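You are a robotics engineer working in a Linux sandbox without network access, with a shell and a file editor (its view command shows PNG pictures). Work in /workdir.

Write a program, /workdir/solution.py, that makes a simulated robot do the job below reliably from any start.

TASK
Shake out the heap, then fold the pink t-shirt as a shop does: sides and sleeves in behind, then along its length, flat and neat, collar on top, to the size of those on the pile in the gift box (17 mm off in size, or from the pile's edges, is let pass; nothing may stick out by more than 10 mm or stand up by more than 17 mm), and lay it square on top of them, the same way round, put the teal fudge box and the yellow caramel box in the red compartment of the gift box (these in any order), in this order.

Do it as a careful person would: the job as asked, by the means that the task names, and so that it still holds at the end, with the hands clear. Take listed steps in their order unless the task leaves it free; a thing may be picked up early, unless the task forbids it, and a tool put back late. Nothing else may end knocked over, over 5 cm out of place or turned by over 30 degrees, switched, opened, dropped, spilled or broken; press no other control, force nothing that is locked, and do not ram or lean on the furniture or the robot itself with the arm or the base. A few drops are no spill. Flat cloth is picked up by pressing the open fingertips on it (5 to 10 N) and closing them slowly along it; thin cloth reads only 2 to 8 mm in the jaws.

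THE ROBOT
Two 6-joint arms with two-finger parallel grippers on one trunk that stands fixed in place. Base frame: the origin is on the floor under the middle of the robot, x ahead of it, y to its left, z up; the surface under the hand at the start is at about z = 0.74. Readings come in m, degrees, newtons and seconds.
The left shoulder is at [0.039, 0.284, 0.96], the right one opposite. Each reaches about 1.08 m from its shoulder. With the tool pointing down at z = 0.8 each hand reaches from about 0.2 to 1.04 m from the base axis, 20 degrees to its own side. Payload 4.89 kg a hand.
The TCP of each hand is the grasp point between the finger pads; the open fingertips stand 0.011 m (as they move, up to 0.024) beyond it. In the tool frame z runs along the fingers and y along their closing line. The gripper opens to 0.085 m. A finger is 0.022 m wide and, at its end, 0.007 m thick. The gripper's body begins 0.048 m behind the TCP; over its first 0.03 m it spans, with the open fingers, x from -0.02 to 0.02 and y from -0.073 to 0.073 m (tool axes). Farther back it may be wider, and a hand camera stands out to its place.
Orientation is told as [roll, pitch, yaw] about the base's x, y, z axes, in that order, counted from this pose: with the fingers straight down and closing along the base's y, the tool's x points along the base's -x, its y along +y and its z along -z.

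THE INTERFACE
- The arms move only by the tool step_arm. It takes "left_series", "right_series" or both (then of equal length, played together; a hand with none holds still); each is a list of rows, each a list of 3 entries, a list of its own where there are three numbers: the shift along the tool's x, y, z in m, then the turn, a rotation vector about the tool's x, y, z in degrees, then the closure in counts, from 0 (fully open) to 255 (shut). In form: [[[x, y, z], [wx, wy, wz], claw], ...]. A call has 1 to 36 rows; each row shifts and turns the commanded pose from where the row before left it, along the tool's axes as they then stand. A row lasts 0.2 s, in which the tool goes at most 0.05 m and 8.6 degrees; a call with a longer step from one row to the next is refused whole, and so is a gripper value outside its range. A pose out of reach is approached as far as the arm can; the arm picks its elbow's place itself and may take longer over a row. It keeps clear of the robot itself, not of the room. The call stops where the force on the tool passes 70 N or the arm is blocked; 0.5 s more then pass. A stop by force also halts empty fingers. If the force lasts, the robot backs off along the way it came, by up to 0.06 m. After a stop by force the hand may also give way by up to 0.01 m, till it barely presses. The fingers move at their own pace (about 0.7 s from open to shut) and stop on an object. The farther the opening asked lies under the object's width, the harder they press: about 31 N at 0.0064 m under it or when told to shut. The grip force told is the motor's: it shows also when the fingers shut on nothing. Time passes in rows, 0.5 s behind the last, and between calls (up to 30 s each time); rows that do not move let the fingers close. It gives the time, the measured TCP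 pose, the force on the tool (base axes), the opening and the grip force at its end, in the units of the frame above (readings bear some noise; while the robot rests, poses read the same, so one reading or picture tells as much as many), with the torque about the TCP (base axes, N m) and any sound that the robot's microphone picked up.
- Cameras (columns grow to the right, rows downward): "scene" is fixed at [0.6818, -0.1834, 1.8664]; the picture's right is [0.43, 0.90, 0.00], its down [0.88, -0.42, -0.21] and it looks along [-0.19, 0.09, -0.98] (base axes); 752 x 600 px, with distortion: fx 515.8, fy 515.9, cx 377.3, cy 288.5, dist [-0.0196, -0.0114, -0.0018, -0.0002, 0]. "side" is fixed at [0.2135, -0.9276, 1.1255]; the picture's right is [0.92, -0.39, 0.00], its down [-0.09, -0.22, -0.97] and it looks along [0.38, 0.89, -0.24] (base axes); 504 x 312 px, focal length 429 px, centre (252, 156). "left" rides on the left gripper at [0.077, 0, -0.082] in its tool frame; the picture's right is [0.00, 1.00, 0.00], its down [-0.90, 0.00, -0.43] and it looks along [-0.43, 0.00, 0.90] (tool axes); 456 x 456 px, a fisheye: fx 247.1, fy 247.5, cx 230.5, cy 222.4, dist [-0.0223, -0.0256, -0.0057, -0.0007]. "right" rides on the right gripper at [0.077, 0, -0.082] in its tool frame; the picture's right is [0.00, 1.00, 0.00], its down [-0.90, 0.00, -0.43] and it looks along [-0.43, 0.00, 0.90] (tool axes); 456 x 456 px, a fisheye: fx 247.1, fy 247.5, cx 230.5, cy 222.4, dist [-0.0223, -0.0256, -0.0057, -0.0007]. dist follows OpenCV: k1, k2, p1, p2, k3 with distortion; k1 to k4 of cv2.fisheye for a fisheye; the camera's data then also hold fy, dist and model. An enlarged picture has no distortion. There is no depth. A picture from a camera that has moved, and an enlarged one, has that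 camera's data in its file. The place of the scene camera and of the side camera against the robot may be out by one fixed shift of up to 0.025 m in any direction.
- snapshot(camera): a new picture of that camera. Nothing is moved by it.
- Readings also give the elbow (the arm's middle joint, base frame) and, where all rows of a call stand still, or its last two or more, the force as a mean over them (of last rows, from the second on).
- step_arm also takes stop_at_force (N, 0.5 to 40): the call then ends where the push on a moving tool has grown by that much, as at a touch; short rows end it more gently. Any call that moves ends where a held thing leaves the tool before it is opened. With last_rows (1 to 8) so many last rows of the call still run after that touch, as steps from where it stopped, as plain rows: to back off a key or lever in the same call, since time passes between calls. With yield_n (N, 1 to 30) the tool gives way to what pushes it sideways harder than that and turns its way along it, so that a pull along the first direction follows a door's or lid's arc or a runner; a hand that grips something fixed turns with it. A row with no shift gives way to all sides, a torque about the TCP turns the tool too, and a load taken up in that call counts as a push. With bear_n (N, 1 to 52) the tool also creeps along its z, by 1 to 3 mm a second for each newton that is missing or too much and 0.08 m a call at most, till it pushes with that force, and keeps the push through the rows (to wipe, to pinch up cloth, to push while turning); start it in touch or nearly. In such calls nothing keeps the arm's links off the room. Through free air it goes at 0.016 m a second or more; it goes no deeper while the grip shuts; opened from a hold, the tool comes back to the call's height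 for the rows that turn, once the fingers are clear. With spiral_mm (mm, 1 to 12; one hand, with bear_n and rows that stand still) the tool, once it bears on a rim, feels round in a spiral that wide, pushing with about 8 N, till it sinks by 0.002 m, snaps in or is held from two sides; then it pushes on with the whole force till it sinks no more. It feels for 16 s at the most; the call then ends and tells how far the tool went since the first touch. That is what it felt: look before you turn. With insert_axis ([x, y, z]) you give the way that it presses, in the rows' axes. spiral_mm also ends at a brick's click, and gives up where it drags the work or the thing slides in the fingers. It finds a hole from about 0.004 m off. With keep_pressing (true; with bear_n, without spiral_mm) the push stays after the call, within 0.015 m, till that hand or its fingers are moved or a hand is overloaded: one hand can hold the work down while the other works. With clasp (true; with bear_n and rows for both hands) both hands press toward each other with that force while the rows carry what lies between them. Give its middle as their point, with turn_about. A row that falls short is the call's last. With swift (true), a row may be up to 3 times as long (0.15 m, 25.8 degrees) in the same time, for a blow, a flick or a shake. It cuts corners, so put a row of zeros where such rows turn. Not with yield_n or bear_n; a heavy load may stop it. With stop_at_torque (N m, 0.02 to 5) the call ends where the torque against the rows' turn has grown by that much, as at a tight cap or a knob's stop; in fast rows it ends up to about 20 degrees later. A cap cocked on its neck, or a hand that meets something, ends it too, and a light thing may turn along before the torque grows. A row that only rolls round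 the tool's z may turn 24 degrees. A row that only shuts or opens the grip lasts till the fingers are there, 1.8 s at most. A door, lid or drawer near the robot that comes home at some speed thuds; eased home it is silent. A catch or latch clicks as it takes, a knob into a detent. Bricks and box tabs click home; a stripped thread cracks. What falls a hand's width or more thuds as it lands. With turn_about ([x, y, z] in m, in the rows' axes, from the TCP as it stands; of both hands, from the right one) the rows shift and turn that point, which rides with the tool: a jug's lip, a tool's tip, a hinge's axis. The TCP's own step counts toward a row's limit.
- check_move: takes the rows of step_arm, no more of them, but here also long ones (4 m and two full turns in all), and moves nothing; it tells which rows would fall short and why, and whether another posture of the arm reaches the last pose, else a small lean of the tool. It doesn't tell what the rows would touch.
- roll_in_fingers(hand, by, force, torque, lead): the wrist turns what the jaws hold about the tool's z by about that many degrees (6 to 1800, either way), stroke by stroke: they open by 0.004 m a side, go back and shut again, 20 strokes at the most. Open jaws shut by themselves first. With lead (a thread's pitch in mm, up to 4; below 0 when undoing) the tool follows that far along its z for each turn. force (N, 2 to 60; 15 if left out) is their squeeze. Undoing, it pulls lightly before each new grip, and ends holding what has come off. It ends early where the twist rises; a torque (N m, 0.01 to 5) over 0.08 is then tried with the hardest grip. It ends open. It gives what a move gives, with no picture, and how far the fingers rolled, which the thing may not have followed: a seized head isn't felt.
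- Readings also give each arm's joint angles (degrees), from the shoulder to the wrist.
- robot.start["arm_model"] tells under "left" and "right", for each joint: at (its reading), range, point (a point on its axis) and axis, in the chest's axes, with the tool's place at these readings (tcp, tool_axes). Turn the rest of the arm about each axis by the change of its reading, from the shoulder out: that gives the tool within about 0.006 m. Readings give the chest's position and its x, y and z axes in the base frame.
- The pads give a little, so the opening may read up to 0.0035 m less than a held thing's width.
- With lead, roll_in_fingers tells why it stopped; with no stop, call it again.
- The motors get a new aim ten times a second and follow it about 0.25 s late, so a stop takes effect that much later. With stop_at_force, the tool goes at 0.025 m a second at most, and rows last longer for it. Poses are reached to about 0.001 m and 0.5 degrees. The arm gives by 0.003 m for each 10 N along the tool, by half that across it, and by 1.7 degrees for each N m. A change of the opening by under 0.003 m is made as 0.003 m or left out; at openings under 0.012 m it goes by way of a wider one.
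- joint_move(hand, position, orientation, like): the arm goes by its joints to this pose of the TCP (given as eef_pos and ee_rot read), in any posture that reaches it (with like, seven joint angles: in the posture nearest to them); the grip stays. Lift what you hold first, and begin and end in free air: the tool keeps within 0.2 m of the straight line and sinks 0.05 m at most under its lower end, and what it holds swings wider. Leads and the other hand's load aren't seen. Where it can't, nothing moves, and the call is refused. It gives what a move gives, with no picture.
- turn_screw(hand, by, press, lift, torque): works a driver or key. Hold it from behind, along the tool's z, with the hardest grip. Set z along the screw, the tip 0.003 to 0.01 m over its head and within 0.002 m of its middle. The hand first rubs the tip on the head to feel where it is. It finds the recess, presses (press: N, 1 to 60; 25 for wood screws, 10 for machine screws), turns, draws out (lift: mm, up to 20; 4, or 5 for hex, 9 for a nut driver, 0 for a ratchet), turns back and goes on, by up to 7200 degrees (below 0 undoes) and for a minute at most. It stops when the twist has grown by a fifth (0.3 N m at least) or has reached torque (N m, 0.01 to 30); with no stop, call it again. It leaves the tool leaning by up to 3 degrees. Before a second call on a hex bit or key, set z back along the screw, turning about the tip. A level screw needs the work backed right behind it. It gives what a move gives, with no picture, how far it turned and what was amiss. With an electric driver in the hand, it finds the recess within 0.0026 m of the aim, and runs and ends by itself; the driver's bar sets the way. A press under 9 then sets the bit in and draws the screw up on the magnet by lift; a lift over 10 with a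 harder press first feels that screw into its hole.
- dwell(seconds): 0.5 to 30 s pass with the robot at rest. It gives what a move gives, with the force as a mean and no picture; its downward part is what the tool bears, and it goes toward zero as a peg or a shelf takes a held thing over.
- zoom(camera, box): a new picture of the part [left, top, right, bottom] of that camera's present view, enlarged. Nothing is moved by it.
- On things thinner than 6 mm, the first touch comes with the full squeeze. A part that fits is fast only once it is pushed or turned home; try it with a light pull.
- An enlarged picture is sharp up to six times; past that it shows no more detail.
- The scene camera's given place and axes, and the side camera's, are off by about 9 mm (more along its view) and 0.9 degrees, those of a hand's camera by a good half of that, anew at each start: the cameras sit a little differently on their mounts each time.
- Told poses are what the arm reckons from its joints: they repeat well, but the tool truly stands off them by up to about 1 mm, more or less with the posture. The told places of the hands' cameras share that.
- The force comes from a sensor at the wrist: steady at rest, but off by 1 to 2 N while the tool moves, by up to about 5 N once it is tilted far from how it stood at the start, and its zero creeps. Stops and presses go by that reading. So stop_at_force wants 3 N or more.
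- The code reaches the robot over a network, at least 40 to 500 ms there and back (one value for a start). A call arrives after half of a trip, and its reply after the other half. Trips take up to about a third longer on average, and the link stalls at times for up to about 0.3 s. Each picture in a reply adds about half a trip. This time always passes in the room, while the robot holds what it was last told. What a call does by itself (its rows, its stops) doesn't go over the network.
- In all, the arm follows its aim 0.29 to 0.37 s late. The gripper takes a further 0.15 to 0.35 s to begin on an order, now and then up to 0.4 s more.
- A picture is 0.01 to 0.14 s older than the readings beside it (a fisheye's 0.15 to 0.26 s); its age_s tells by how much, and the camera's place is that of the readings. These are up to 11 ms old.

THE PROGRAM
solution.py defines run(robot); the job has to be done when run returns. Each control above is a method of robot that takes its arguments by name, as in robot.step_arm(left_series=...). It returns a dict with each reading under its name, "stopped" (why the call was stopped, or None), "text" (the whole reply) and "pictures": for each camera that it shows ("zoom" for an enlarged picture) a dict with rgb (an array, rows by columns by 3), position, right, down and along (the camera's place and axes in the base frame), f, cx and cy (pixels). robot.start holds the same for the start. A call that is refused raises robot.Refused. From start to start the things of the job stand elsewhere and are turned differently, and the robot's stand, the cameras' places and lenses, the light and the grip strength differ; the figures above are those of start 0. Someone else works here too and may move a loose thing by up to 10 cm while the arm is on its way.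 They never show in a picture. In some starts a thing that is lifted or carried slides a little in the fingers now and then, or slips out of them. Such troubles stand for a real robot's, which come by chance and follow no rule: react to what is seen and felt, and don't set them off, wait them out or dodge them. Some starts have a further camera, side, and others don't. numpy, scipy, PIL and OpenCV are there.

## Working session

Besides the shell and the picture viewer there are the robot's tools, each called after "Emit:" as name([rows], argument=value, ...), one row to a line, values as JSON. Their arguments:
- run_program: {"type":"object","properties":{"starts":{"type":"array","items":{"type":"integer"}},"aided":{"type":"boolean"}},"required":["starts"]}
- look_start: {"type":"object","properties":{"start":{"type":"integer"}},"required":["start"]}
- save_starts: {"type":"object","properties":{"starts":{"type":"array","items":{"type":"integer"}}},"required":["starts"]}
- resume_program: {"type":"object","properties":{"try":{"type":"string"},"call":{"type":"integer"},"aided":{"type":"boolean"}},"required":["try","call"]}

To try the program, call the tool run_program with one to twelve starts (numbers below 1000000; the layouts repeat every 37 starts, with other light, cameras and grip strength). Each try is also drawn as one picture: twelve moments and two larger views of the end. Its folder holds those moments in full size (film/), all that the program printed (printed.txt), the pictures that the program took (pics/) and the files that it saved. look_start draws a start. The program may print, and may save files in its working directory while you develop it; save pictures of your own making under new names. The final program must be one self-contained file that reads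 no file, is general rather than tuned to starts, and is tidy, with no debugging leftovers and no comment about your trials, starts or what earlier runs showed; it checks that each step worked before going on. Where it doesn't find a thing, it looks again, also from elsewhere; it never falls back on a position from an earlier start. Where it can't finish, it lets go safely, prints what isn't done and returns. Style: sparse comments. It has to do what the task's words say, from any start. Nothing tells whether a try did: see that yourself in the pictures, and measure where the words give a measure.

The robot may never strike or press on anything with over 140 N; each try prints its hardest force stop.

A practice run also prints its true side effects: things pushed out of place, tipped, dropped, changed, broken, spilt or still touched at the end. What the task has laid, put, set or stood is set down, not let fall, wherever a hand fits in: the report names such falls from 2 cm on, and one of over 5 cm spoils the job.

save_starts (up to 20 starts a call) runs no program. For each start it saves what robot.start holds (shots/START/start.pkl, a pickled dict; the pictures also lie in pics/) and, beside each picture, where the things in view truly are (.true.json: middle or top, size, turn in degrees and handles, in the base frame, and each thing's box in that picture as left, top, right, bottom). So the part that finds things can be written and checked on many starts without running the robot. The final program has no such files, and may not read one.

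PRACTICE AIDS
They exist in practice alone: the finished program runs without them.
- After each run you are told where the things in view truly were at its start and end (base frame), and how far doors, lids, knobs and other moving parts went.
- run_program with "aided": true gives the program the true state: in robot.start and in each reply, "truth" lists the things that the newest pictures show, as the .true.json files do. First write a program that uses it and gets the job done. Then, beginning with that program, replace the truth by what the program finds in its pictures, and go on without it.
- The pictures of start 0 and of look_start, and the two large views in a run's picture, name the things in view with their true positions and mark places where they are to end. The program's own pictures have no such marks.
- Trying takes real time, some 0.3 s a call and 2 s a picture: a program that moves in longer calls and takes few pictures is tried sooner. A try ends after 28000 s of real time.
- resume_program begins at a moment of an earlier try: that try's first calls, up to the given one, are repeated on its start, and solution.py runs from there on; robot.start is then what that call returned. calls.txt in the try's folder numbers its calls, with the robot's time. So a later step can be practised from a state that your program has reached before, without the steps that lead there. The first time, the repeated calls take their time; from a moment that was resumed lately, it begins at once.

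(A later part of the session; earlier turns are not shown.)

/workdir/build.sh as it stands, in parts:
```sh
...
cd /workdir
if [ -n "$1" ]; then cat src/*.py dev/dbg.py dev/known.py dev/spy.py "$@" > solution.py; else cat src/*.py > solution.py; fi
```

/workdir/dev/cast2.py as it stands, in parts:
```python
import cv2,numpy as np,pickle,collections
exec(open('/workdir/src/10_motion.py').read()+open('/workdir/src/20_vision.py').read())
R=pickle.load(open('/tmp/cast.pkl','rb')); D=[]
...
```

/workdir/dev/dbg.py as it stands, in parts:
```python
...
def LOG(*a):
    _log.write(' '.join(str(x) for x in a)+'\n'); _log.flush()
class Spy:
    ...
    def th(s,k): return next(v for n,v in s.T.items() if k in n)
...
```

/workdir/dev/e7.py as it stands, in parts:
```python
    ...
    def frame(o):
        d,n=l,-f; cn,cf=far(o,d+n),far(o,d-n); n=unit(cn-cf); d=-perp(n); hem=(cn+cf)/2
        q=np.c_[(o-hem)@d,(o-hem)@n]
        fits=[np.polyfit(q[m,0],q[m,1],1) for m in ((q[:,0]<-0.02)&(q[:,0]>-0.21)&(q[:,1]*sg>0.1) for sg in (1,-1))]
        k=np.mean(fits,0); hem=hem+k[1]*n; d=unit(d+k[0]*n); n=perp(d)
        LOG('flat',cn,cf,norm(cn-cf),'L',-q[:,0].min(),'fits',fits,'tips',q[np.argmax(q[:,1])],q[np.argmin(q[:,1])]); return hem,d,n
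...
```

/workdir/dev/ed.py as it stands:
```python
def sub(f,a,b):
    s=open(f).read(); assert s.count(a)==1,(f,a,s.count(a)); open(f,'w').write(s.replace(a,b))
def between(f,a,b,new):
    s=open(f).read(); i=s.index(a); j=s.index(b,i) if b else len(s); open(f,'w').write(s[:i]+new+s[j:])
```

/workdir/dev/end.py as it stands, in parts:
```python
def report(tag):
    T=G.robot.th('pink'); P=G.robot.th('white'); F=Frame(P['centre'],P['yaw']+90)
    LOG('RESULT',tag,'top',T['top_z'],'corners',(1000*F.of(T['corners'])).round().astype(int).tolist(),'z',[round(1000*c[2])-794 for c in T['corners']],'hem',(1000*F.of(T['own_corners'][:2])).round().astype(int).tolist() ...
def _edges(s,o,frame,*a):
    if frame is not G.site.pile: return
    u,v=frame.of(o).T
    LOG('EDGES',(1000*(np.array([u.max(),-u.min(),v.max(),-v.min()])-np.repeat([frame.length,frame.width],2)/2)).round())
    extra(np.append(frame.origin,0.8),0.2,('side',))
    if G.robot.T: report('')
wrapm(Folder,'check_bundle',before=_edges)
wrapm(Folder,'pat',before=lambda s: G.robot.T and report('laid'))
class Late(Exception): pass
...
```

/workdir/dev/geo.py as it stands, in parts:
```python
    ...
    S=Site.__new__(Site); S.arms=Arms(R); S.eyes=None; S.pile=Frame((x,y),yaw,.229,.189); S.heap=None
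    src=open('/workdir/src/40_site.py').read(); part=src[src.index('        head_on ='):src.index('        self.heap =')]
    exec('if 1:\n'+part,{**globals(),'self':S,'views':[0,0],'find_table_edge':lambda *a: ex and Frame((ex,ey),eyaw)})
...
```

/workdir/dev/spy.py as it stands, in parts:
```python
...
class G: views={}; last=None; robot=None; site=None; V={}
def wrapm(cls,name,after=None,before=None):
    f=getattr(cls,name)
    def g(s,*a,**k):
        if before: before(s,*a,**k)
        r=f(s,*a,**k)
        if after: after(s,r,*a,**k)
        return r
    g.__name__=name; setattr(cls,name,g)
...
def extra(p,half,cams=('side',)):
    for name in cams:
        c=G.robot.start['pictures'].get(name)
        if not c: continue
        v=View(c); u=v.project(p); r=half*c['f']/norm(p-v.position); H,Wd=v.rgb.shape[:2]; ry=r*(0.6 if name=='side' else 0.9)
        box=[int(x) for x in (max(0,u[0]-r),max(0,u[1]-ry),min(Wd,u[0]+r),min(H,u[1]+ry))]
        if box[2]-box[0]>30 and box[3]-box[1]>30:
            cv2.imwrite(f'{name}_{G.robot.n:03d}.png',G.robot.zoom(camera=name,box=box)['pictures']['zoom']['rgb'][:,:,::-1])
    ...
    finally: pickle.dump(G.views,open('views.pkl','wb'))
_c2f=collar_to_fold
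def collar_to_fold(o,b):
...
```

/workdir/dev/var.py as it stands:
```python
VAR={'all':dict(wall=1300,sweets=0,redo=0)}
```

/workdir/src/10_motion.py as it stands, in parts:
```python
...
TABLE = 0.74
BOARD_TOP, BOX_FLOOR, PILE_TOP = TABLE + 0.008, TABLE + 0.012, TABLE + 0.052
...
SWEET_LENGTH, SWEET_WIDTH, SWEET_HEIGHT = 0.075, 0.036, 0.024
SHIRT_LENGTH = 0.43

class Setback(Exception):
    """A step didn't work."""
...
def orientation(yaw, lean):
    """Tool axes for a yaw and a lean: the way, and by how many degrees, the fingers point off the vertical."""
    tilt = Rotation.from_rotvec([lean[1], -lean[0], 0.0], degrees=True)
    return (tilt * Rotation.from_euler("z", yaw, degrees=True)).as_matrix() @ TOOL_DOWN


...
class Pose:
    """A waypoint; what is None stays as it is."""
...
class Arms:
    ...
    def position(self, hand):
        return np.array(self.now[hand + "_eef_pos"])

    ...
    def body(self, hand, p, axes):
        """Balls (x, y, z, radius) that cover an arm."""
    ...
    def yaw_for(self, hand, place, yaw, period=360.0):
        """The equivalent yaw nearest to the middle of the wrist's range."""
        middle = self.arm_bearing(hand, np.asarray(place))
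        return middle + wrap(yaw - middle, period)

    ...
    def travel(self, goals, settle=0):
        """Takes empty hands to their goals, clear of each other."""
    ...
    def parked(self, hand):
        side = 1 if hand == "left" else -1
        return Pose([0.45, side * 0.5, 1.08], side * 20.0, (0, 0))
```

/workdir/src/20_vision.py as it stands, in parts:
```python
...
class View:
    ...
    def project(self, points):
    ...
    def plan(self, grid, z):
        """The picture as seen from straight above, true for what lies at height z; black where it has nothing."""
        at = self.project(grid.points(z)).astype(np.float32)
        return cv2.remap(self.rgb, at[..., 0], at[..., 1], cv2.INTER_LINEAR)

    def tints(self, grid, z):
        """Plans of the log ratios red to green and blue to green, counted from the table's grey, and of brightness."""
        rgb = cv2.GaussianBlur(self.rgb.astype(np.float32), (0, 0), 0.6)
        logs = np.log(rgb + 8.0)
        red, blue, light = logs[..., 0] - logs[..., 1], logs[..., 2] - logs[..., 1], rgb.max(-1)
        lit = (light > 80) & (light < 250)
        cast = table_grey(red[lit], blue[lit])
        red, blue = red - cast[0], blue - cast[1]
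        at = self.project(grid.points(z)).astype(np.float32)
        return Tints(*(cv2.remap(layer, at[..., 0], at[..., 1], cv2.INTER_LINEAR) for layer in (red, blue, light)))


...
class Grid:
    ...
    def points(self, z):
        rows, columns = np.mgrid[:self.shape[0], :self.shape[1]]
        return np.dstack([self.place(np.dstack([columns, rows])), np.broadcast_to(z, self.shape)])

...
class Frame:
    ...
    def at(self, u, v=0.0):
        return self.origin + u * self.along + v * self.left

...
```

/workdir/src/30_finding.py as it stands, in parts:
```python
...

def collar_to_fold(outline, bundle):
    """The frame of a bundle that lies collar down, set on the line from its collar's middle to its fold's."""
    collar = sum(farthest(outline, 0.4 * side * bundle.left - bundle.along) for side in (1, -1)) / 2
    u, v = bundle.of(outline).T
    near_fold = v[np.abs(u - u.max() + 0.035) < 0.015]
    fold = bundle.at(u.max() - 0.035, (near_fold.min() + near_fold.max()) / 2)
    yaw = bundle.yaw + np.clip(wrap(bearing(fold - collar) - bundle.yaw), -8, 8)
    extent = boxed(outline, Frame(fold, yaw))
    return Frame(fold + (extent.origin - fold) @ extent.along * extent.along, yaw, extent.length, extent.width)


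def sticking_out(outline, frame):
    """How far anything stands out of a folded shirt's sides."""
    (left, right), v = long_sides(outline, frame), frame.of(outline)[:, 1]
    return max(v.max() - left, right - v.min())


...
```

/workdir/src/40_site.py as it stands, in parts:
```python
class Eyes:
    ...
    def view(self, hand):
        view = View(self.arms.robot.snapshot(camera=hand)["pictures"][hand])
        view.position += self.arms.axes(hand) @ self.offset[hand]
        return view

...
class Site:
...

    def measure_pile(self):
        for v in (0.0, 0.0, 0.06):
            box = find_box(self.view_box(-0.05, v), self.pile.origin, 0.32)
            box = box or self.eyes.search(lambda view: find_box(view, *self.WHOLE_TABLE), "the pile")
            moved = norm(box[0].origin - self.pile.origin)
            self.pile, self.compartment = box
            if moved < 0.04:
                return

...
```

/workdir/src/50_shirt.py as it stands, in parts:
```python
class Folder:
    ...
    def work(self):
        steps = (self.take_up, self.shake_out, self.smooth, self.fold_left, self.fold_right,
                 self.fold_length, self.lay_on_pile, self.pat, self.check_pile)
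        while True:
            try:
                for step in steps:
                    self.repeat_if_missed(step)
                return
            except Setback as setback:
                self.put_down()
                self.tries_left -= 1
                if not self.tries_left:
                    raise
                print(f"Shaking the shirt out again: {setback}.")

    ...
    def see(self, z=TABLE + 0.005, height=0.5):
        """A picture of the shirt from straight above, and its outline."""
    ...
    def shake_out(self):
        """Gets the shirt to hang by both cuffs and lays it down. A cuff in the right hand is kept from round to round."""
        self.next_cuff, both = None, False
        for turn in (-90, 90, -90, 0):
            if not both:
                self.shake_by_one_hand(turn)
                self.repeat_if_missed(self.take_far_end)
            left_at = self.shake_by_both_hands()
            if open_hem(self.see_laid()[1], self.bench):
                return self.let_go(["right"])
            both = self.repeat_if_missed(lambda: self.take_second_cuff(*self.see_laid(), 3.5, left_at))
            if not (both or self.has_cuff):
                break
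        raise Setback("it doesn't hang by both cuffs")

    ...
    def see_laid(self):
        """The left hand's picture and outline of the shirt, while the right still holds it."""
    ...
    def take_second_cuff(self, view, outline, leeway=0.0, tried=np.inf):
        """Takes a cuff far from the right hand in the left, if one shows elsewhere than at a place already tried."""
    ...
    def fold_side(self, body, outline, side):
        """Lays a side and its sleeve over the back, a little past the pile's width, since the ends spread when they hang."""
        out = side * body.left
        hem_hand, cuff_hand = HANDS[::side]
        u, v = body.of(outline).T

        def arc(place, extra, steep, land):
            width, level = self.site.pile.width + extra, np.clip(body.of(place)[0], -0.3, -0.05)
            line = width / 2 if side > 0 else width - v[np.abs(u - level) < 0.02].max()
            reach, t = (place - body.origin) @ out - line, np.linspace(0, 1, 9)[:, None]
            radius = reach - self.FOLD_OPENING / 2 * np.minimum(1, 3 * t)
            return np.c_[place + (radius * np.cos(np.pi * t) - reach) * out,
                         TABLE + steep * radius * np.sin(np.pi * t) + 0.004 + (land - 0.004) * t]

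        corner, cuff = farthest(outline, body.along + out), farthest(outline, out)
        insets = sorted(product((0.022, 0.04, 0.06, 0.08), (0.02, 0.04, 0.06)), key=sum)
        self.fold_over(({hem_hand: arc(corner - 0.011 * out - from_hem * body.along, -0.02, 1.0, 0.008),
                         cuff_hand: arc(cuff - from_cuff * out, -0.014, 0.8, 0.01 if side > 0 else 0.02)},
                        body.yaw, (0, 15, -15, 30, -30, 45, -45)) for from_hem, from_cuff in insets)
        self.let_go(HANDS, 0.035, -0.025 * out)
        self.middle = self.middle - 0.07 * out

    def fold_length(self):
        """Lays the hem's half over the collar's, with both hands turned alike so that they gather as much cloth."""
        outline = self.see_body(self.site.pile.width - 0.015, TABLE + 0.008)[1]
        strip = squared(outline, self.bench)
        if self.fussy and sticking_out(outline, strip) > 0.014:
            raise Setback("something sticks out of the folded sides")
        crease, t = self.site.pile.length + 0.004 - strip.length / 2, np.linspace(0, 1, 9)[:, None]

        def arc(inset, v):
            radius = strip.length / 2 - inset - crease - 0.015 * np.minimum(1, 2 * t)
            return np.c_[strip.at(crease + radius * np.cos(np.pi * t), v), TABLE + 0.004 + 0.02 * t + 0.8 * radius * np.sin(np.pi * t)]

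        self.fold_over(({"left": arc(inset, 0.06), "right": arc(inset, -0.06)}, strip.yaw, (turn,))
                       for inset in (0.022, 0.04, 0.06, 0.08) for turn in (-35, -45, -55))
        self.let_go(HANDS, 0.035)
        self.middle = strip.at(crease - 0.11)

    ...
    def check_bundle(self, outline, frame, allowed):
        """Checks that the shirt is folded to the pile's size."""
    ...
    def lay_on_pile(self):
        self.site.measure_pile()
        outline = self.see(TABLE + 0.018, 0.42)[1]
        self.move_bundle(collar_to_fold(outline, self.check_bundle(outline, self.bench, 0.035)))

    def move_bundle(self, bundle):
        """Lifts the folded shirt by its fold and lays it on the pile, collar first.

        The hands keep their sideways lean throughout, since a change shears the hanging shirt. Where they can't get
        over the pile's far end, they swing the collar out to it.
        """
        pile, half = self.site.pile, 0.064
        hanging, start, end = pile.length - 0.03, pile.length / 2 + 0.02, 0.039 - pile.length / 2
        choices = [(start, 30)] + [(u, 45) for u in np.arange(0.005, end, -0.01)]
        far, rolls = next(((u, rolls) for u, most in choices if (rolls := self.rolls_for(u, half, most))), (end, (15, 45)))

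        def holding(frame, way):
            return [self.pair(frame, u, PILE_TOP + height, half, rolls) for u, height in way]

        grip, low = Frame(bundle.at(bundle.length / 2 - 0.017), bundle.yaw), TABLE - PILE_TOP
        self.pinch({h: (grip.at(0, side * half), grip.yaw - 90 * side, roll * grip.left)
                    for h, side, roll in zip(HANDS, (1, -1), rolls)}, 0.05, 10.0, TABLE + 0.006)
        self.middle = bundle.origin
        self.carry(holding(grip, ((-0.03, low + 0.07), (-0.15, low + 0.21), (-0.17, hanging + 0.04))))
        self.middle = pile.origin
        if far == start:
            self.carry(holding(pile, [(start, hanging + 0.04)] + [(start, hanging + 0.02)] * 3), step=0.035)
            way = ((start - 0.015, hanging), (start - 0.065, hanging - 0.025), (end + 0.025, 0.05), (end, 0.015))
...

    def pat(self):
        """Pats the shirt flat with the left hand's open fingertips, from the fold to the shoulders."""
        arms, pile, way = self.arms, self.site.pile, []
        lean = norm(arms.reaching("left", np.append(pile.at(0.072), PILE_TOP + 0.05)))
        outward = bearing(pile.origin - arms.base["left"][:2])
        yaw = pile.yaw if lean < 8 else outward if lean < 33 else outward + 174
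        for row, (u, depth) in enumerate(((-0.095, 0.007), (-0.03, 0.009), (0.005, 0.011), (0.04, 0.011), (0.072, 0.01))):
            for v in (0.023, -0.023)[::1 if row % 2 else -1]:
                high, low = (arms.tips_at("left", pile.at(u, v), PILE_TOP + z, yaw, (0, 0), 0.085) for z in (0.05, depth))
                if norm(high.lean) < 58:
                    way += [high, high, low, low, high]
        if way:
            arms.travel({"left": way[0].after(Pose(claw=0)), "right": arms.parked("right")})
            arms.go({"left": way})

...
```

View /workdir/dev/v.jpg

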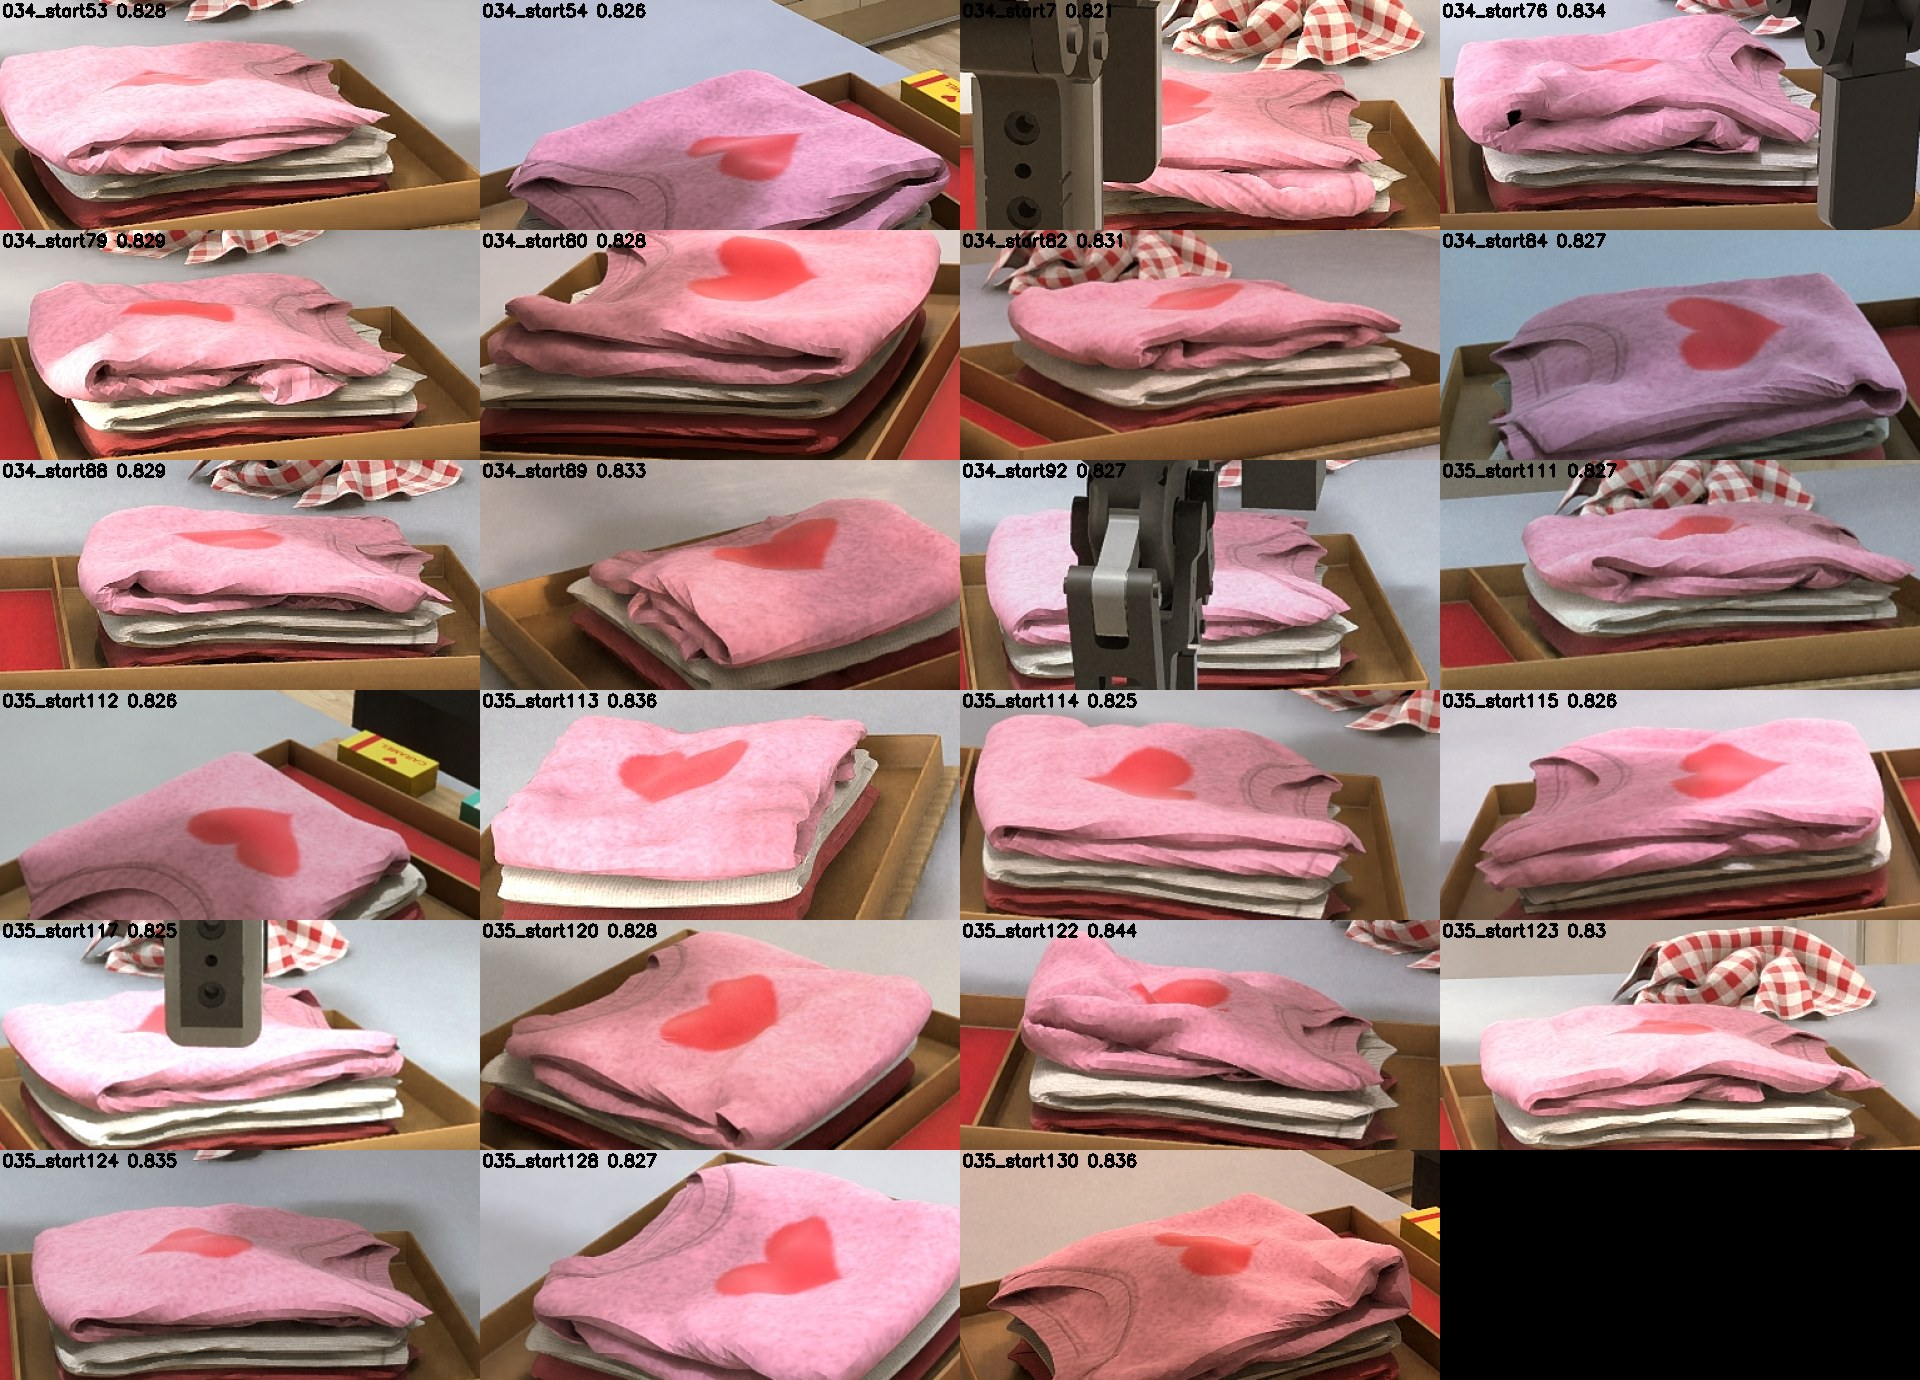

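```bash
cd /workdir && cp -r src old/src_035 && cat > /tmp/e.py <<'EOF'
exec(open('dev/ed.py').read())
f='src/30_finding.py'
between(f,"def collar_to_fold(","def sticking_out(",'''def top_of_cloth(view, pile):
    """How high the shirt on the pile stands, in a picture from its side; None where its top doesn't show."""
    z, u = np.mgrid[PILE_TOP + 0.01:PILE_TOP + 0.1:0.001, -0.16:0.16:0.001]
    pink = ndimage.binary_opening(view.tints_at(np.dstack([pile.at(u[..., None]), z])).pink(), np.ones((3, 5)))
    labels = ndimage.label(pink)[0]
    shirt = pink & (labels == 1 + np.argmax(np.bincount(labels.ravel(), minlength=2)[1:]))
    return z[shirt].max() if shirt.any() and not shirt[-1].any() else None


''')
f='src/20_vision.py'
sub(f,'''    def tints(self, grid, z):
        """Plans of the log ratios red to green and blue to green, counted from the table's grey, and of brightness."""
''','''    def tints(self, grid, z):
        return self.tints_at(grid.points(z))

    def tints_at(self, points):
        """The log ratios red to green and blue to green, counted from the table's grey, and the brightness."""
''')
sub(f,"""        at = self.project(grid.points(z)).astype(np.float32)
        return Tints""","""        at = self.project(points).astype(np.float32)
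        return Tints""")
f='src/40_site.py'
sub(f,"    def measure_pile(self):",'''    def view_pile_side(self, z):
        """The right hand's picture of the pile from the bench, with its camera at height z."""
        arms, pile = self.arms, self.pile
        yaw, lean = arms.yaw_for("right", pile.origin, pile.yaw + 90), 35 * pile.left
        camera = orientation(yaw, lean) @ ((0.077, 0.0, -0.082) + self.eyes.offset["right"])
        arms.travel({"right": Pose(np.append(pile.at(0, -0.27), z) - camera, yaw, lean, 0), "left": arms.parked("left")}, 1)
        return self.eyes.view("right")

    def measure_pile(self):''')
f='src/50_shirt.py'
sub(f,"""        outline = self.see(TABLE + 0.018, 0.42)[1]
        self.move_bundle(collar_to_fold(outline, self.check_bundle(outline, self.bench, 0.035)))
""","""        self.move_bundle(self.check_bundle(self.see(TABLE + 0.018, 0.42)[1], self.bench, 0.035))
""")
sub(f,"from_hem * body.along, -0.02, 1.0, 0.008)","from_hem * body.along, -0.018, 1.0, 0.008)")
sub(f,"from_cuff * out, -0.014, 0.8","from_cuff * out, -0.009, 0.8")
sub(f,"self.site.pile.length + 0.004 - strip.length / 2","self.site.pile.length + 0.007 - strip.length / 2")
sub(f,"pile.length / 2 + 0.02, 0.039 - pile.length / 2","pile.length / 2 + 0.02, 0.043 - pile.length / 2")
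sub(f,"bundle.length / 2 - 0.017","bundle.length / 2 - 0.015")
sub(f,"self.lay_on_pile, self.pat, self.check_pile)","self.lay_on_pile, self.flatten, self.check_pile)")
sub(f,"self.take_second_cuff(*self.see_laid(), 3.5, left_at)","self.take_second_cuff(*self.see_laid(), 3.5 * self.has_cuff, left_at)")
sub(f,"    def pat(self):",'''    def flatten(self):
        """Pats the shirt till nothing stands up from it."""
        limit = PILE_TOP + FOLDED_HEIGHT + 0.017
        for shift in (0.0, 0.015, 0.007):
            self.pat(shift)
            top = top_of_cloth(self.site.view_pile_side(limit), self.site.pile)
            if top is None or top < limit:
                return
        if self.fussy:
            raise Setback("something stands up from it")

    def pat(self, shift):''')
sub(f,"enumerate(((-0.095, 0.007), (-0.03, 0.009), (0.005, 0.011), (0.04, 0.011), (0.072, 0.01))):","enumerate(zip(np.linspace(-0.093, 0.068, 6) + shift, (0.007, 0.008, 0.009, 0.011, 0.011, 0.01))):")
sub('src/10_motion.py',"SHIRT_LENGTH = 0.43","SHIRT_LENGTH, FOLDED_HEIGHT = 0.43, 0.021")
s=open('dev/spy.py').read(); s=s[:s.index('_c2f=collar')]
s+='''_toc=top_of_cloth
def top_of_cloth(v,p):
    r=_toc(v,p); T=G.robot.T and G.robot.th('pink'); LOG('TOP',r and round(r,4),'true',T and T['top_z'],'cam',v.position.round(3)); return r
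'''
open('dev/spy.py','w').write(s)
sub('dev/end.py',"wrapm(Folder,'pat',before=lambda s: G.robot.T and report('laid'))","wrapm(Folder,'flatten',before=lambda s: G.robot.T and report('laid'))")
sub('dev/end.py',"    extra(np.append(frame.origin,0.8),0.2,('side',))\n","")
EOF
python3 /tmp/e.py; sed -i 's/^VAR.*/VAR={"all":dict(wall=1250,sweets=0,redo=0)}/' dev/var.py; ./build.sh dev/end.py dev/var.py; python3 dev/dry.py 0 2 4 15 18 2>&1 | cut -c1-200; grep -E "TOP|gap|reach" /tmp/fk/log.txt | tail -3
```

```text
0 calls 94 t 198 ["GRIPS (-35,) {'left': (-35, array([10., -7.])), 'right': (145, array([-10.,   7.]))}"] check_pile call 89
2 calls 95 t 200 ["GRIPS (-35,) {'left': (-36, array([ 32., -24.])), 'right': (144, array([-0.,  0.]))}"] check_pile call 90
4 calls 94 t 198 ["GRIPS (-35,) {'left': (-35, array([ 20., -14.])), 'right': (145, array([-0.,  0.]))}"] check_pile call 89
15 calls 95 t 202 ["GRIPS (-35,) {'left': (-35, array([ 33., -23.])), 'right': (145, array([ 20., -14.]))}"] check_pile call 90
18 calls 94 t 198 ["GRIPS (-35,) {'left': (-35, array([10., -7.])), 'right': (145, array([-10.,   7.]))}"] check_pile call 89
TOP None true 0.851 cam [ 0.543 -0.33   1.242]
```

Emit:
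run_program(starts=[150,187,158,195,163,200,153,155,156,162,164,166], aided=true)

```text
start 150: the program ran to its end; ended at 349 s after 144 calls; force stops 0; side effects: none; picture: runs/036_start150/film.png
truly, at the start (base frame, m): pink t-shirt middle [0.613, -0.433, 0.772], its own corners (two of the hem, then the upper outer ends) [[0.562, -0.493, 0.741], [0.606, -0.435, 0.741], [0.719, -0.466, 0.741], [0.52, -0.419, 0.741]], the middle of its top edge [0.688, -0.388, 0.745], 21% lying open; teal fudge box middle [0.905, 0.309, 0.76], turned -132.0 degrees; red compartment of the gift box top [0.923, 0.212, 0.752], turned -132.0 degrees; yellow caramel box middle [0.825, 0.22, 0.76], turned -132.0 degrees
truly, at the end (base frame, m): pink t-shirt middle [1.026, 0.117, 0.808], its own corners (two of the hem, then the upper outer ends) [[1.049, 0.194, 0.795], [0.964, 0.091, 0.795], [1.085, 0.087, 0.803], [1.025, 0.059, 0.813]], the middle of its top edge [1.074, 0.098, 0.795], 22% lying open; teal fudge box middle [0.905, 0.309, 0.76], turned -132.0 degrees; red compartment of the gift box top [0.924, 0.212, 0.752], turned -132.0 degrees; yellow caramel box middle [0.825, 0.219, 0.76], turned -132.0 degrees; folded white t-shirt middle [1.045, 0.103, 0.783], turned -131.0 degrees; folded red t-shirt middle [1.053, 0.099, 0.762], turned -132.0 degrees; brown gift box middle [1.026, 0.122, 0.762], turned -132.0 degrees; present board middle [1.001, 0.143, 0.744], turned -132.0 degrees
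Shaking the shirt out again: the shirt slipped.
Shaking the shirt out again: something stands up from it.

start 187: the program ran to its end; ended at 286 s after 113 calls; force stops 0; side effects: none; picture: runs/036_start187/film.png
truly, at the start (base frame, m): pink t-shirt middle [0.613, -0.433, 0.772], its own corners (two of the hem, then the upper outer ends) [[0.562, -0.493, 0.741], [0.606, -0.435, 0.741], [0.719, -0.466, 0.741], [0.52, -0.419, 0.741]], the middle of its top edge [0.688, -0.388, 0.745], 21% lying open; teal fudge box middle [0.905, 0.309, 0.76], turned -132.0 degrees; red compartment of the gift box top [0.923, 0.212, 0.752], turned -132.0 degrees; yellow caramel box middle [0.825, 0.22, 0.76], turned -132.0 degrees
truly, at the end (base frame, m): pink t-shirt middle [0.705, -0.099, 0.766], its own corners (two of the hem, then the upper outer ends) [[0.73, -0.109, 0.742], [0.642, -0.181, 0.742], [0.725, -0.139, 0.748], [0.704, -0.087, 0.767]], the middle of its top edge [0.724, -0.086, 0.764], 22% lying open; teal fudge box middle [0.905, 0.309, 0.76], turned -132.0 degrees; red compartment of the gift box top [0.924, 0.212, 0.752], turned -132.0 degrees; yellow caramel box middle [0.825, 0.219, 0.76], turned -132.0 degrees; drying holder middle [0.803, -0.067, 0.555], turned -135.0 degrees; present board middle [1.001, 0.143, 0.744], turned -132.0 degrees; brown gift box middle [1.026, 0.122, 0.762], turned -132.0 degrees; folded white t-shirt middle [1.045, 0.103, 0.783], turned -131.0 degrees; folded red t-shirt middle [1.054, 0.099, 0.762], turned -132.0 degrees; lollipop board middle [0.856, -0.12, 0.539], turned -135.0 degrees
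Shaking the shirt out again: something stands up from it.

start 158: the program ran to its end; ended at 229 s after 101 calls; force stops 0; side effects: none; picture: runs/036_start158/film.png
truly, at the start (base frame, m): pink t-shirt middle [0.557, -0.312, 0.772], its own corners (two of the hem, then the upper outer ends) [[0.517, -0.381, 0.741], [0.55, -0.316, 0.741], [0.666, -0.326, 0.741], [0.462, -0.315, 0.741]], the middle of its top edge [0.622, -0.255, 0.745], 21% lying open; teal fudge box middle [0.841, 0.407, 0.76], turned 8.0 degrees; red compartment of the gift box top [0.848, 0.286, 0.752], turned -132.0 degrees; yellow caramel box middle [0.749, 0.293, 0.76], turned -132.0 degrees; present board middle [0.925, 0.217, 0.744], turned -132.0 degrees; brown gift box middle [0.949, 0.195, 0.762], turned -132.0 degrees
truly, at the end (base frame, m): pink t-shirt middle [0.961, 0.18, 0.807], its own corners (two of the hem, then the upper outer ends) [[0.997, 0.232, 0.795], [0.953, 0.126, 0.795], [1.008, 0.193, 0.815], [0.982, 0.121, 0.812]], the middle of its top edge [1.039, 0.098, 0.795], 26% lying open; teal fudge box middle [0.841, 0.407, 0.76], turned 8.0 degrees; red compartment of the gift box top [0.848, 0.286, 0.752], turned -132.0 degrees; yellow caramel box middle [0.749, 0.293, 0.76], turned -132.0 degrees; folded white t-shirt middle [0.969, 0.176, 0.783], turned -131.0 degrees; folded red t-shirt middle [0.977, 0.172, 0.762], turned -132.0 degrees; brown gift box middle [0.949, 0.195, 0.762], turned -132.0 degrees; present board middle [0.925, 0.217, 0.744], turned -132.0 degrees
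Shaking the shirt out again: something stands up from it.

start 195: the program ran to its end; ended at 257 s after 101 calls; force stops 0; side effects: none; picture: runs/036_start195/film.png
truly, at the start (base frame, m): pink t-shirt middle [0.557, -0.312, 0.772], its own corners (two of the hem, then the upper outer ends) [[0.517, -0.381, 0.741], [0.55, -0.316, 0.741], [0.666, -0.326, 0.741], [0.462, -0.315, 0.741]], the middle of its top edge [0.622, -0.255, 0.745], 21% lying open; teal fudge box middle [0.841, 0.407, 0.76], turned 8.0 degrees; red compartment of the gift box top [0.848, 0.286, 0.752], turned -132.0 degrees; yellow caramel box middle [0.749, 0.293, 0.76], turned -132.0 degrees; present board middle [0.925, 0.217, 0.744], turned -132.0 degrees; brown gift box middle [0.949, 0.195, 0.762], turned -132.0 degrees; folded white t-shirt middle [0.969, 0.176, 0.783], turned -131.0 degrees; folded red t-shirt middle [0.977, 0.172, 0.762], turned -132.0 degrees
truly, at the end (base frame, m): pink t-shirt middle [0.955, 0.185, 0.806], its own corners (two of the hem, then the upper outer ends) [[1.06, 0.152, 0.802], [0.963, 0.131, 0.795], [0.96, 0.16, 0.805], [0.963, 0.131, 0.816]], the middle of its top edge [1.04, 0.111, 0.795], 26% lying open; teal fudge box middle [0.841, 0.407, 0.76], turned 8.0 degrees; red compartment of the gift box top [0.848, 0.286, 0.752], turned -132.0 degrees; yellow caramel box middle [0.749, 0.293, 0.76], turned -132.0 degrees

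start 163: the program ran to its end; ended at 272 s after 110 calls; force stops 0; side effects: none; picture: runs/036_start163/film.png
truly, at the start (base frame, m): pink t-shirt middle [0.993, -0.368, 0.772], its own corners (two of the hem, then the upper outer ends) [[0.976, -0.445, 0.741], [0.988, -0.373, 0.741], [1.101, -0.347, 0.741], [0.904, -0.4, 0.741]], the middle of its top edge [1.037, -0.293, 0.745], 21% lying open; teal fudge box middle [0.626, 0.322, 0.76], turned -94.0 degrees; red compartment of the gift box top [0.701, 0.257, 0.752], turned -94.0 degrees; yellow caramel box middle [0.618, 0.202, 0.76], turned -94.0 degrees
truly, at the end (base frame, m): pink t-shirt middle [0.835, 0.248, 0.807], its own corners (two of the hem, then the upper outer ends) [[0.891, 0.322, 0.795], [0.839, 0.23, 0.795], [0.892, 0.253, 0.797], [0.865, 0.176, 0.816]], the middle of its top edge [0.935, 0.249, 0.795], 23% lying open; teal fudge box middle [0.626, 0.322, 0.76], turned -94.0 degrees; red compartment of the gift box top [0.701, 0.257, 0.752], turned -94.0 degrees; yellow caramel box middle [0.618, 0.202, 0.76], turned -94.0 degrees; folded white t-shirt middle [0.863, 0.245, 0.783], turned -93.0 degrees; folded red t-shirt middle [0.869, 0.243, 0.762], turned -94.0 degrees; brown gift box middle [0.836, 0.248, 0.762], turned -94.0 degrees; present board middle [0.804, 0.25, 0.744], turned -94.0 degrees; green pastry mat middle [0.94, 0.36, 0.497], turned -90.0 degrees
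Shaking the shirt out again: something stands up from it.

start 200: the program ran to its end; ended at 262 s after 110 calls; force stops 0; side effects: none; picture: runs/036_start200/film.png
truly, at the start (base frame, m): pink t-shirt middle [0.993, -0.368, 0.772], its own corners (two of the hem, then the upper outer ends) [[0.976, -0.445, 0.741], [0.988, -0.373, 0.741], [1.101, -0.347, 0.741], [0.904, -0.4, 0.741]], the middle of its top edge [1.037, -0.293, 0.745], 21% lying open; teal fudge box middle [0.626, 0.322, 0.76], turned -94.0 degrees; red compartment of the gift box top [0.701, 0.257, 0.752], turned -94.0 degrees; yellow caramel box middle [0.618, 0.202, 0.76], turned -94.0 degrees; present board middle [0.804, 0.25, 0.744], turned -94.0 degrees; folded white t-shirt middle [0.863, 0.245, 0.783], turned -93.0 degrees; brown gift box middle [0.836, 0.248, 0.762], turned -94.0 degrees; folded red t-shirt middle [0.869, 0.243, 0.762], turned -94.0 degrees
truly, at the end (base frame, m): pink t-shirt middle [0.846, 0.242, 0.808], its own corners (two of the hem, then the upper outer ends) [[0.857, 0.291, 0.795], [0.857, 0.218, 0.795], [0.905, 0.169, 0.795], [0.877, 0.218, 0.827]], the middle of its top edge [0.955, 0.247, 0.796], 24% lying open; teal fudge box middle [0.626, 0.322, 0.76], turned -94.0 degrees; red compartment of the gift box top [0.701, 0.257, 0.752], turned -94.0 degrees; yellow caramel box middle [0.618, 0.202, 0.76], turned -94.0 degrees; folded white t-shirt middle [0.863, 0.245, 0.783], turned -93.0 degrees; folded red t-shirt middle [0.869, 0.243, 0.762], turned -94.0 degrees; brown gift box middle [0.836, 0.248, 0.762], turned -94.0 degrees; present board middle [0.804, 0.25, 0.744], turned -94.0 degrees
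Shaking the shirt out again: something stands up from it.

start 153: the program ran to its end; ended at 260 s after 110 calls; force stops 0; side effects: none; picture: runs/036_start153/film.png
truly, at the start (base frame, m): pink t-shirt middle [0.696, -0.319, 0.772], its own corners (two of the hem, then the upper outer ends) [[0.73, -0.391, 0.741], [0.696, -0.327, 0.741], [0.769, -0.237, 0.741], [0.646, -0.399, 0.741]], the middle of its top edge [0.686, -0.233, 0.745], 21% lying open; teal fudge box middle [0.335, 0.33, 0.76], turned -97.0 degrees; red compartment of the gift box top [0.406, 0.26, 0.752], turned -97.0 degrees; yellow caramel box middle [0.32, 0.254, 0.76], turned -177.0 degrees; folded white t-shirt middle [0.567, 0.239, 0.783], turned -97.0 degrees; folded red t-shirt middle [0.573, 0.233, 0.762], turned -97.0 degrees; brown gift box middle [0.541, 0.244, 0.762], turned -97.0 degrees; present board middle [0.508, 0.248, 0.744], turned -97.0 degrees
truly, at the end (base frame, m): pink t-shirt middle [0.573, -0.095, 0.766], its own corners (two of the hem, then the upper outer ends) [[0.529, -0.204, 0.746], [0.549, -0.236, 0.755], [0.656, -0.077, 0.741], [0.645, -0.034, 0.759]], the middle of its top edge [0.59, 0.042, 0.752], 24% lying open; teal fudge box middle [0.335, 0.33, 0.76], turned -97.0 degrees; red compartment of the gift box top [0.406, 0.26, 0.752], turned -97.0 degrees; yellow caramel box middle [0.32, 0.254, 0.76], turned -177.0 degrees; folded white t-shirt middle [0.567, 0.239, 0.783], turned -97.0 degrees; folded red t-shirt middle [0.573, 0.233, 0.762], turned -97.0 degrees; brown gift box middle [0.54, 0.244, 0.762], turned -97.0 degrees; present board middle [0.508, 0.248, 0.744], turned -97.0 degrees
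Shaking the shirt out again: it doesn't lie square on the pile.

start 155: the program ran to its end; ended at 240 s after 105 calls; force stops 0; side effects: none; picture: runs/036_start155/film.png
truly, at the start (base frame, m): pink t-shirt middle [0.742, -0.312, 0.772], its own corners (two of the hem, then the upper outer ends) [[0.726, -0.389, 0.741], [0.737, -0.317, 0.741], [0.85, -0.29, 0.741], [0.653, -0.345, 0.741]], the middle of its top edge [0.785, -0.237, 0.745], 21% lying open; teal fudge box middle [0.383, 0.39, 0.76], turned -93.0 degrees; red compartment of the gift box top [0.459, 0.327, 0.752], turned -93.0 degrees; yellow caramel box middle [0.378, 0.27, 0.76], turned -93.0 degrees; folded white t-shirt middle [0.622, 0.318, 0.783], turned -92.0 degrees; folded red t-shirt middle [0.628, 0.317, 0.762], turned -93.0 degrees; brown gift box middle [0.595, 0.321, 0.762], turned -93.0 degrees; present board middle [0.562, 0.322, 0.744], turned -93.0 degrees
truly, at the end (base frame, m): pink t-shirt middle [0.602, 0.317, 0.805], its own corners (two of the hem, then the upper outer ends) [[0.707, 0.364, 0.799], [0.709, 0.265, 0.799], [0.614, 0.357, 0.809], [0.636, 0.262, 0.814]], the middle of its top edge [0.716, 0.318, 0.796], 26% lying open; teal fudge box middle [0.383, 0.39, 0.76], turned -93.0 degrees; red compartment of the gift box top [0.459, 0.327, 0.752], turned -93.0 degrees; yellow caramel box middle [0.378, 0.27, 0.76], turned -93.0 degrees; folded white t-shirt middle [0.622, 0.318, 0.783], turned -92.0 degrees; present board middle [0.562, 0.322, 0.744], turned -93.0 degrees; brown gift box middle [0.595, 0.321, 0.762], turned -93.0 degrees; folded red t-shirt middle [0.628, 0.317, 0.762], turned -93.0 degrees

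start 156: the program ran to its end; ended at 231 s after 95 calls; force stops 0; side effects: none; picture: runs/036_start156/film.png
truly, at the start (base frame, m): pink t-shirt middle [0.854, -0.403, 0.772], its own corners (two of the hem, then the upper outer ends) [[0.889, -0.474, 0.741], [0.854, -0.41, 0.741], [0.926, -0.319, 0.741], [0.805, -0.483, 0.741]], the middle of its top edge [0.843, -0.317, 0.745], 20% lying open; teal fudge box middle [0.463, 0.277, 0.76], turned -88.0 degrees; red compartment of the gift box top [0.544, 0.219, 0.752], turned -88.0 degrees; yellow caramel box middle [0.467, 0.157, 0.76], turned -88.0 degrees; folded white t-shirt middle [0.707, 0.222, 0.783], turned -88.0 degrees; present board middle [0.647, 0.222, 0.744], turned -88.0 degrees; brown gift box middle [0.679, 0.223, 0.762], turned -88.0 degrees; folded red t-shirt middle [0.715, 0.224, 0.762], turned -89.0 degrees
truly, at the end (base frame, m): pink t-shirt middle [0.699, 0.222, 0.807], its own corners (two of the hem, then the upper outer ends) [[0.796, 0.273, 0.798], [0.765, 0.147, 0.795], [0.701, 0.235, 0.807], [0.762, 0.208, 0.803]], the middle of its top edge [0.825, 0.228, 0.791], 28% lying open; teal fudge box middle [0.463, 0.277, 0.76], turned -88.0 degrees; red compartment of the gift box top [0.543, 0.219, 0.752], turned -88.0 degrees; yellow caramel box middle [0.467, 0.157, 0.76], turned -88.0 degrees

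start 162: the program ran to its end; ended at 244 s after 100 calls; force stops 0; side effects: none; picture: runs/036_start162/film.png
truly, at the start (base frame, m): pink t-shirt middle [0.652, -0.422, 0.772], its own corners (two of the hem, then the upper outer ends) [[0.676, -0.498, 0.741], [0.65, -0.43, 0.741], [0.736, -0.351, 0.741], [0.591, -0.494, 0.741]], the middle of its top edge [0.654, -0.336, 0.745], 21% lying open; teal fudge box middle [0.265, 0.289, 0.76], turned -26.0 degrees; red compartment of the gift box top [0.351, 0.235, 0.752], turned -94.0 degrees; yellow caramel box middle [0.258, 0.193, 0.76], turned 6.0 degrees; folded white t-shirt middle [0.514, 0.222, 0.783], turned -94.0 degrees; folded red t-shirt middle [0.52, 0.219, 0.762], turned -94.0 degrees; brown gift box middle [0.487, 0.225, 0.762], turned -94.0 degrees; present board middle [0.454, 0.228, 0.744], turned -94.0 degrees
truly, at the end (base frame, m): pink t-shirt middle [0.497, 0.227, 0.806], its own corners (two of the hem, then the upper outer ends) [[0.616, 0.274, 0.801], [0.568, 0.175, 0.797], [0.517, 0.19, 0.811], [0.518, 0.225, 0.817]], the middle of its top edge [0.61, 0.229, 0.795], 25% lying open; teal fudge box middle [0.265, 0.289, 0.76], turned -26.0 degrees; red compartment of the gift box top [0.351, 0.235, 0.752], turned -94.0 degrees; yellow caramel box middle [0.258, 0.193, 0.76], turned 6.0 degrees; folded white t-shirt middle [0.513, 0.222, 0.783], turned -94.0 degrees; folded red t-shirt middle [0.519, 0.219, 0.762], turned -94.0 degrees; brown gift box middle [0.487, 0.225, 0.762], turned -94.0 degrees; present board middle [0.454, 0.228, 0.744], turned -94.0 degrees; red checked napkin middle [0.643, 0.663, 0.76], its own corners [[0.538, 0.686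, 0.741], [0.593, 0.612, 0.741], [0.604, 0.583, 0.741], [0.755, 0.733, 0.741]], 26% lying open
Shaking the shirt out again: something stands up from it.

start 164: the program ran to its end; ended at 213 s after 95 calls; force stops 0; side effects: none; picture: runs/036_start164/film.png
truly, at the start (base frame, m): pink t-shirt middle [0.731, -0.448, 0.772], its own corners (two of the hem, then the upper outer ends) [[0.705, -0.524, 0.741], [0.725, -0.453, 0.741], [0.841, -0.44, 0.741], [0.639, -0.47, 0.741]], the middle of its top edge [0.783, -0.379, 0.745], 21% lying open; teal fudge box middle [0.313, 0.26, 0.76], turned 109.0 degrees; red compartment of the gift box top [0.401, 0.18, 0.752], turned -90.0 degrees; yellow caramel box middle [0.323, 0.12, 0.76], turned -90.0 degrees; folded white t-shirt middle [0.565, 0.179, 0.783], turned -90.0 degrees; folded red t-shirt middle [0.571, 0.179, 0.762], turned -90.0 degrees; brown gift box middle [0.537, 0.18, 0.762], turned -90.0 degrees; present board middle [0.505, 0.18, 0.744], turned -90.0 degrees
truly, at the end (base frame, m): pink t-shirt middle [0.553, 0.18, 0.805], its own corners (two of the hem, then the upper outer ends) [[0.65, 0.234, 0.798], [0.654, 0.142, 0.802], [0.55, 0.179, 0.801], [0.592, 0.123, 0.812]], the middle of its top edge [0.672, 0.182, 0.795], 27% lying open; teal fudge box middle [0.313, 0.26, 0.76], turned 109.0 degrees; red compartment of the gift box top [0.401, 0.18, 0.752], turned -90.0 degrees; yellow caramel box middle [0.323, 0.12, 0.76], turned -90.0 degrees; red checked napkin middle [0.693, 0.613, 0.76], its own corners [[0.588, 0.637, 0.741], [0.643, 0.562, 0.741], [0.654, 0.534, 0.741], [0.804, 0.683, 0.741]], 26% lying open

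start 166: the program ran to its end; ended at 273 s after 117 calls; force stops 0; side effects: none; picture: runs/036_start166/film.png
truly, at the start (base frame, m): pink t-shirt middle [0.756, -0.368, 0.772], its own corners (two of the hem, then the upper outer ends) [[0.774, -0.445, 0.741], [0.754, -0.375, 0.741], [0.845, -0.302, 0.741], [0.69, -0.435, 0.741]], the middle of its top edge [0.764, -0.281, 0.745], 20% lying open; teal fudge box middle [0.376, 0.347, 0.76], turned -94.0 degrees; red compartment of the gift box top [0.45, 0.282, 0.752], turned -94.0 degrees; yellow caramel box middle [0.367, 0.228, 0.76], turned -94.0 degrees; folded white t-shirt middle [0.612, 0.269, 0.783], turned -94.0 degrees; folded red t-shirt middle [0.618, 0.266, 0.762], turned -95.0 degrees; brown gift box middle [0.585, 0.272, 0.762], turned -94.0 degrees; present board middle [0.553, 0.274, 0.744], turned -94.0 degrees
truly, at the end (base frame, m): pink t-shirt middle [0.55, -0.317, 0.762], its own corners (two of the hem, then the upper outer ends) [[0.552, -0.189, 0.744], [0.647, -0.169, 0.751], [0.522, -0.229, 0.767], [0.503, -0.308, 0.743]], the middle of its top edge [0.453, -0.413, 0.744], 27% lying open; teal fudge box middle [0.376, 0.347, 0.76], turned -94.0 degrees; red compartment of the gift box top [0.45, 0.282, 0.752], turned -94.0 degrees; yellow caramel box middle [0.367, 0.228, 0.76], turned -94.0 degrees; folded white t-shirt middle [0.612, 0.269, 0.783], turned -94.0 degrees; folded red t-shirt middle [0.618, 0.265, 0.762], turned -95.0 degrees; brown gift box middle [0.585, 0.272, 0.762], turned -94.0 degrees; present board middle [0.553, 0.274, 0.744], turned -94.0 degrees
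Shaking the shirt out again: it isn't folded to size.
Shaking the shirt out again: it doesn't open out.
```

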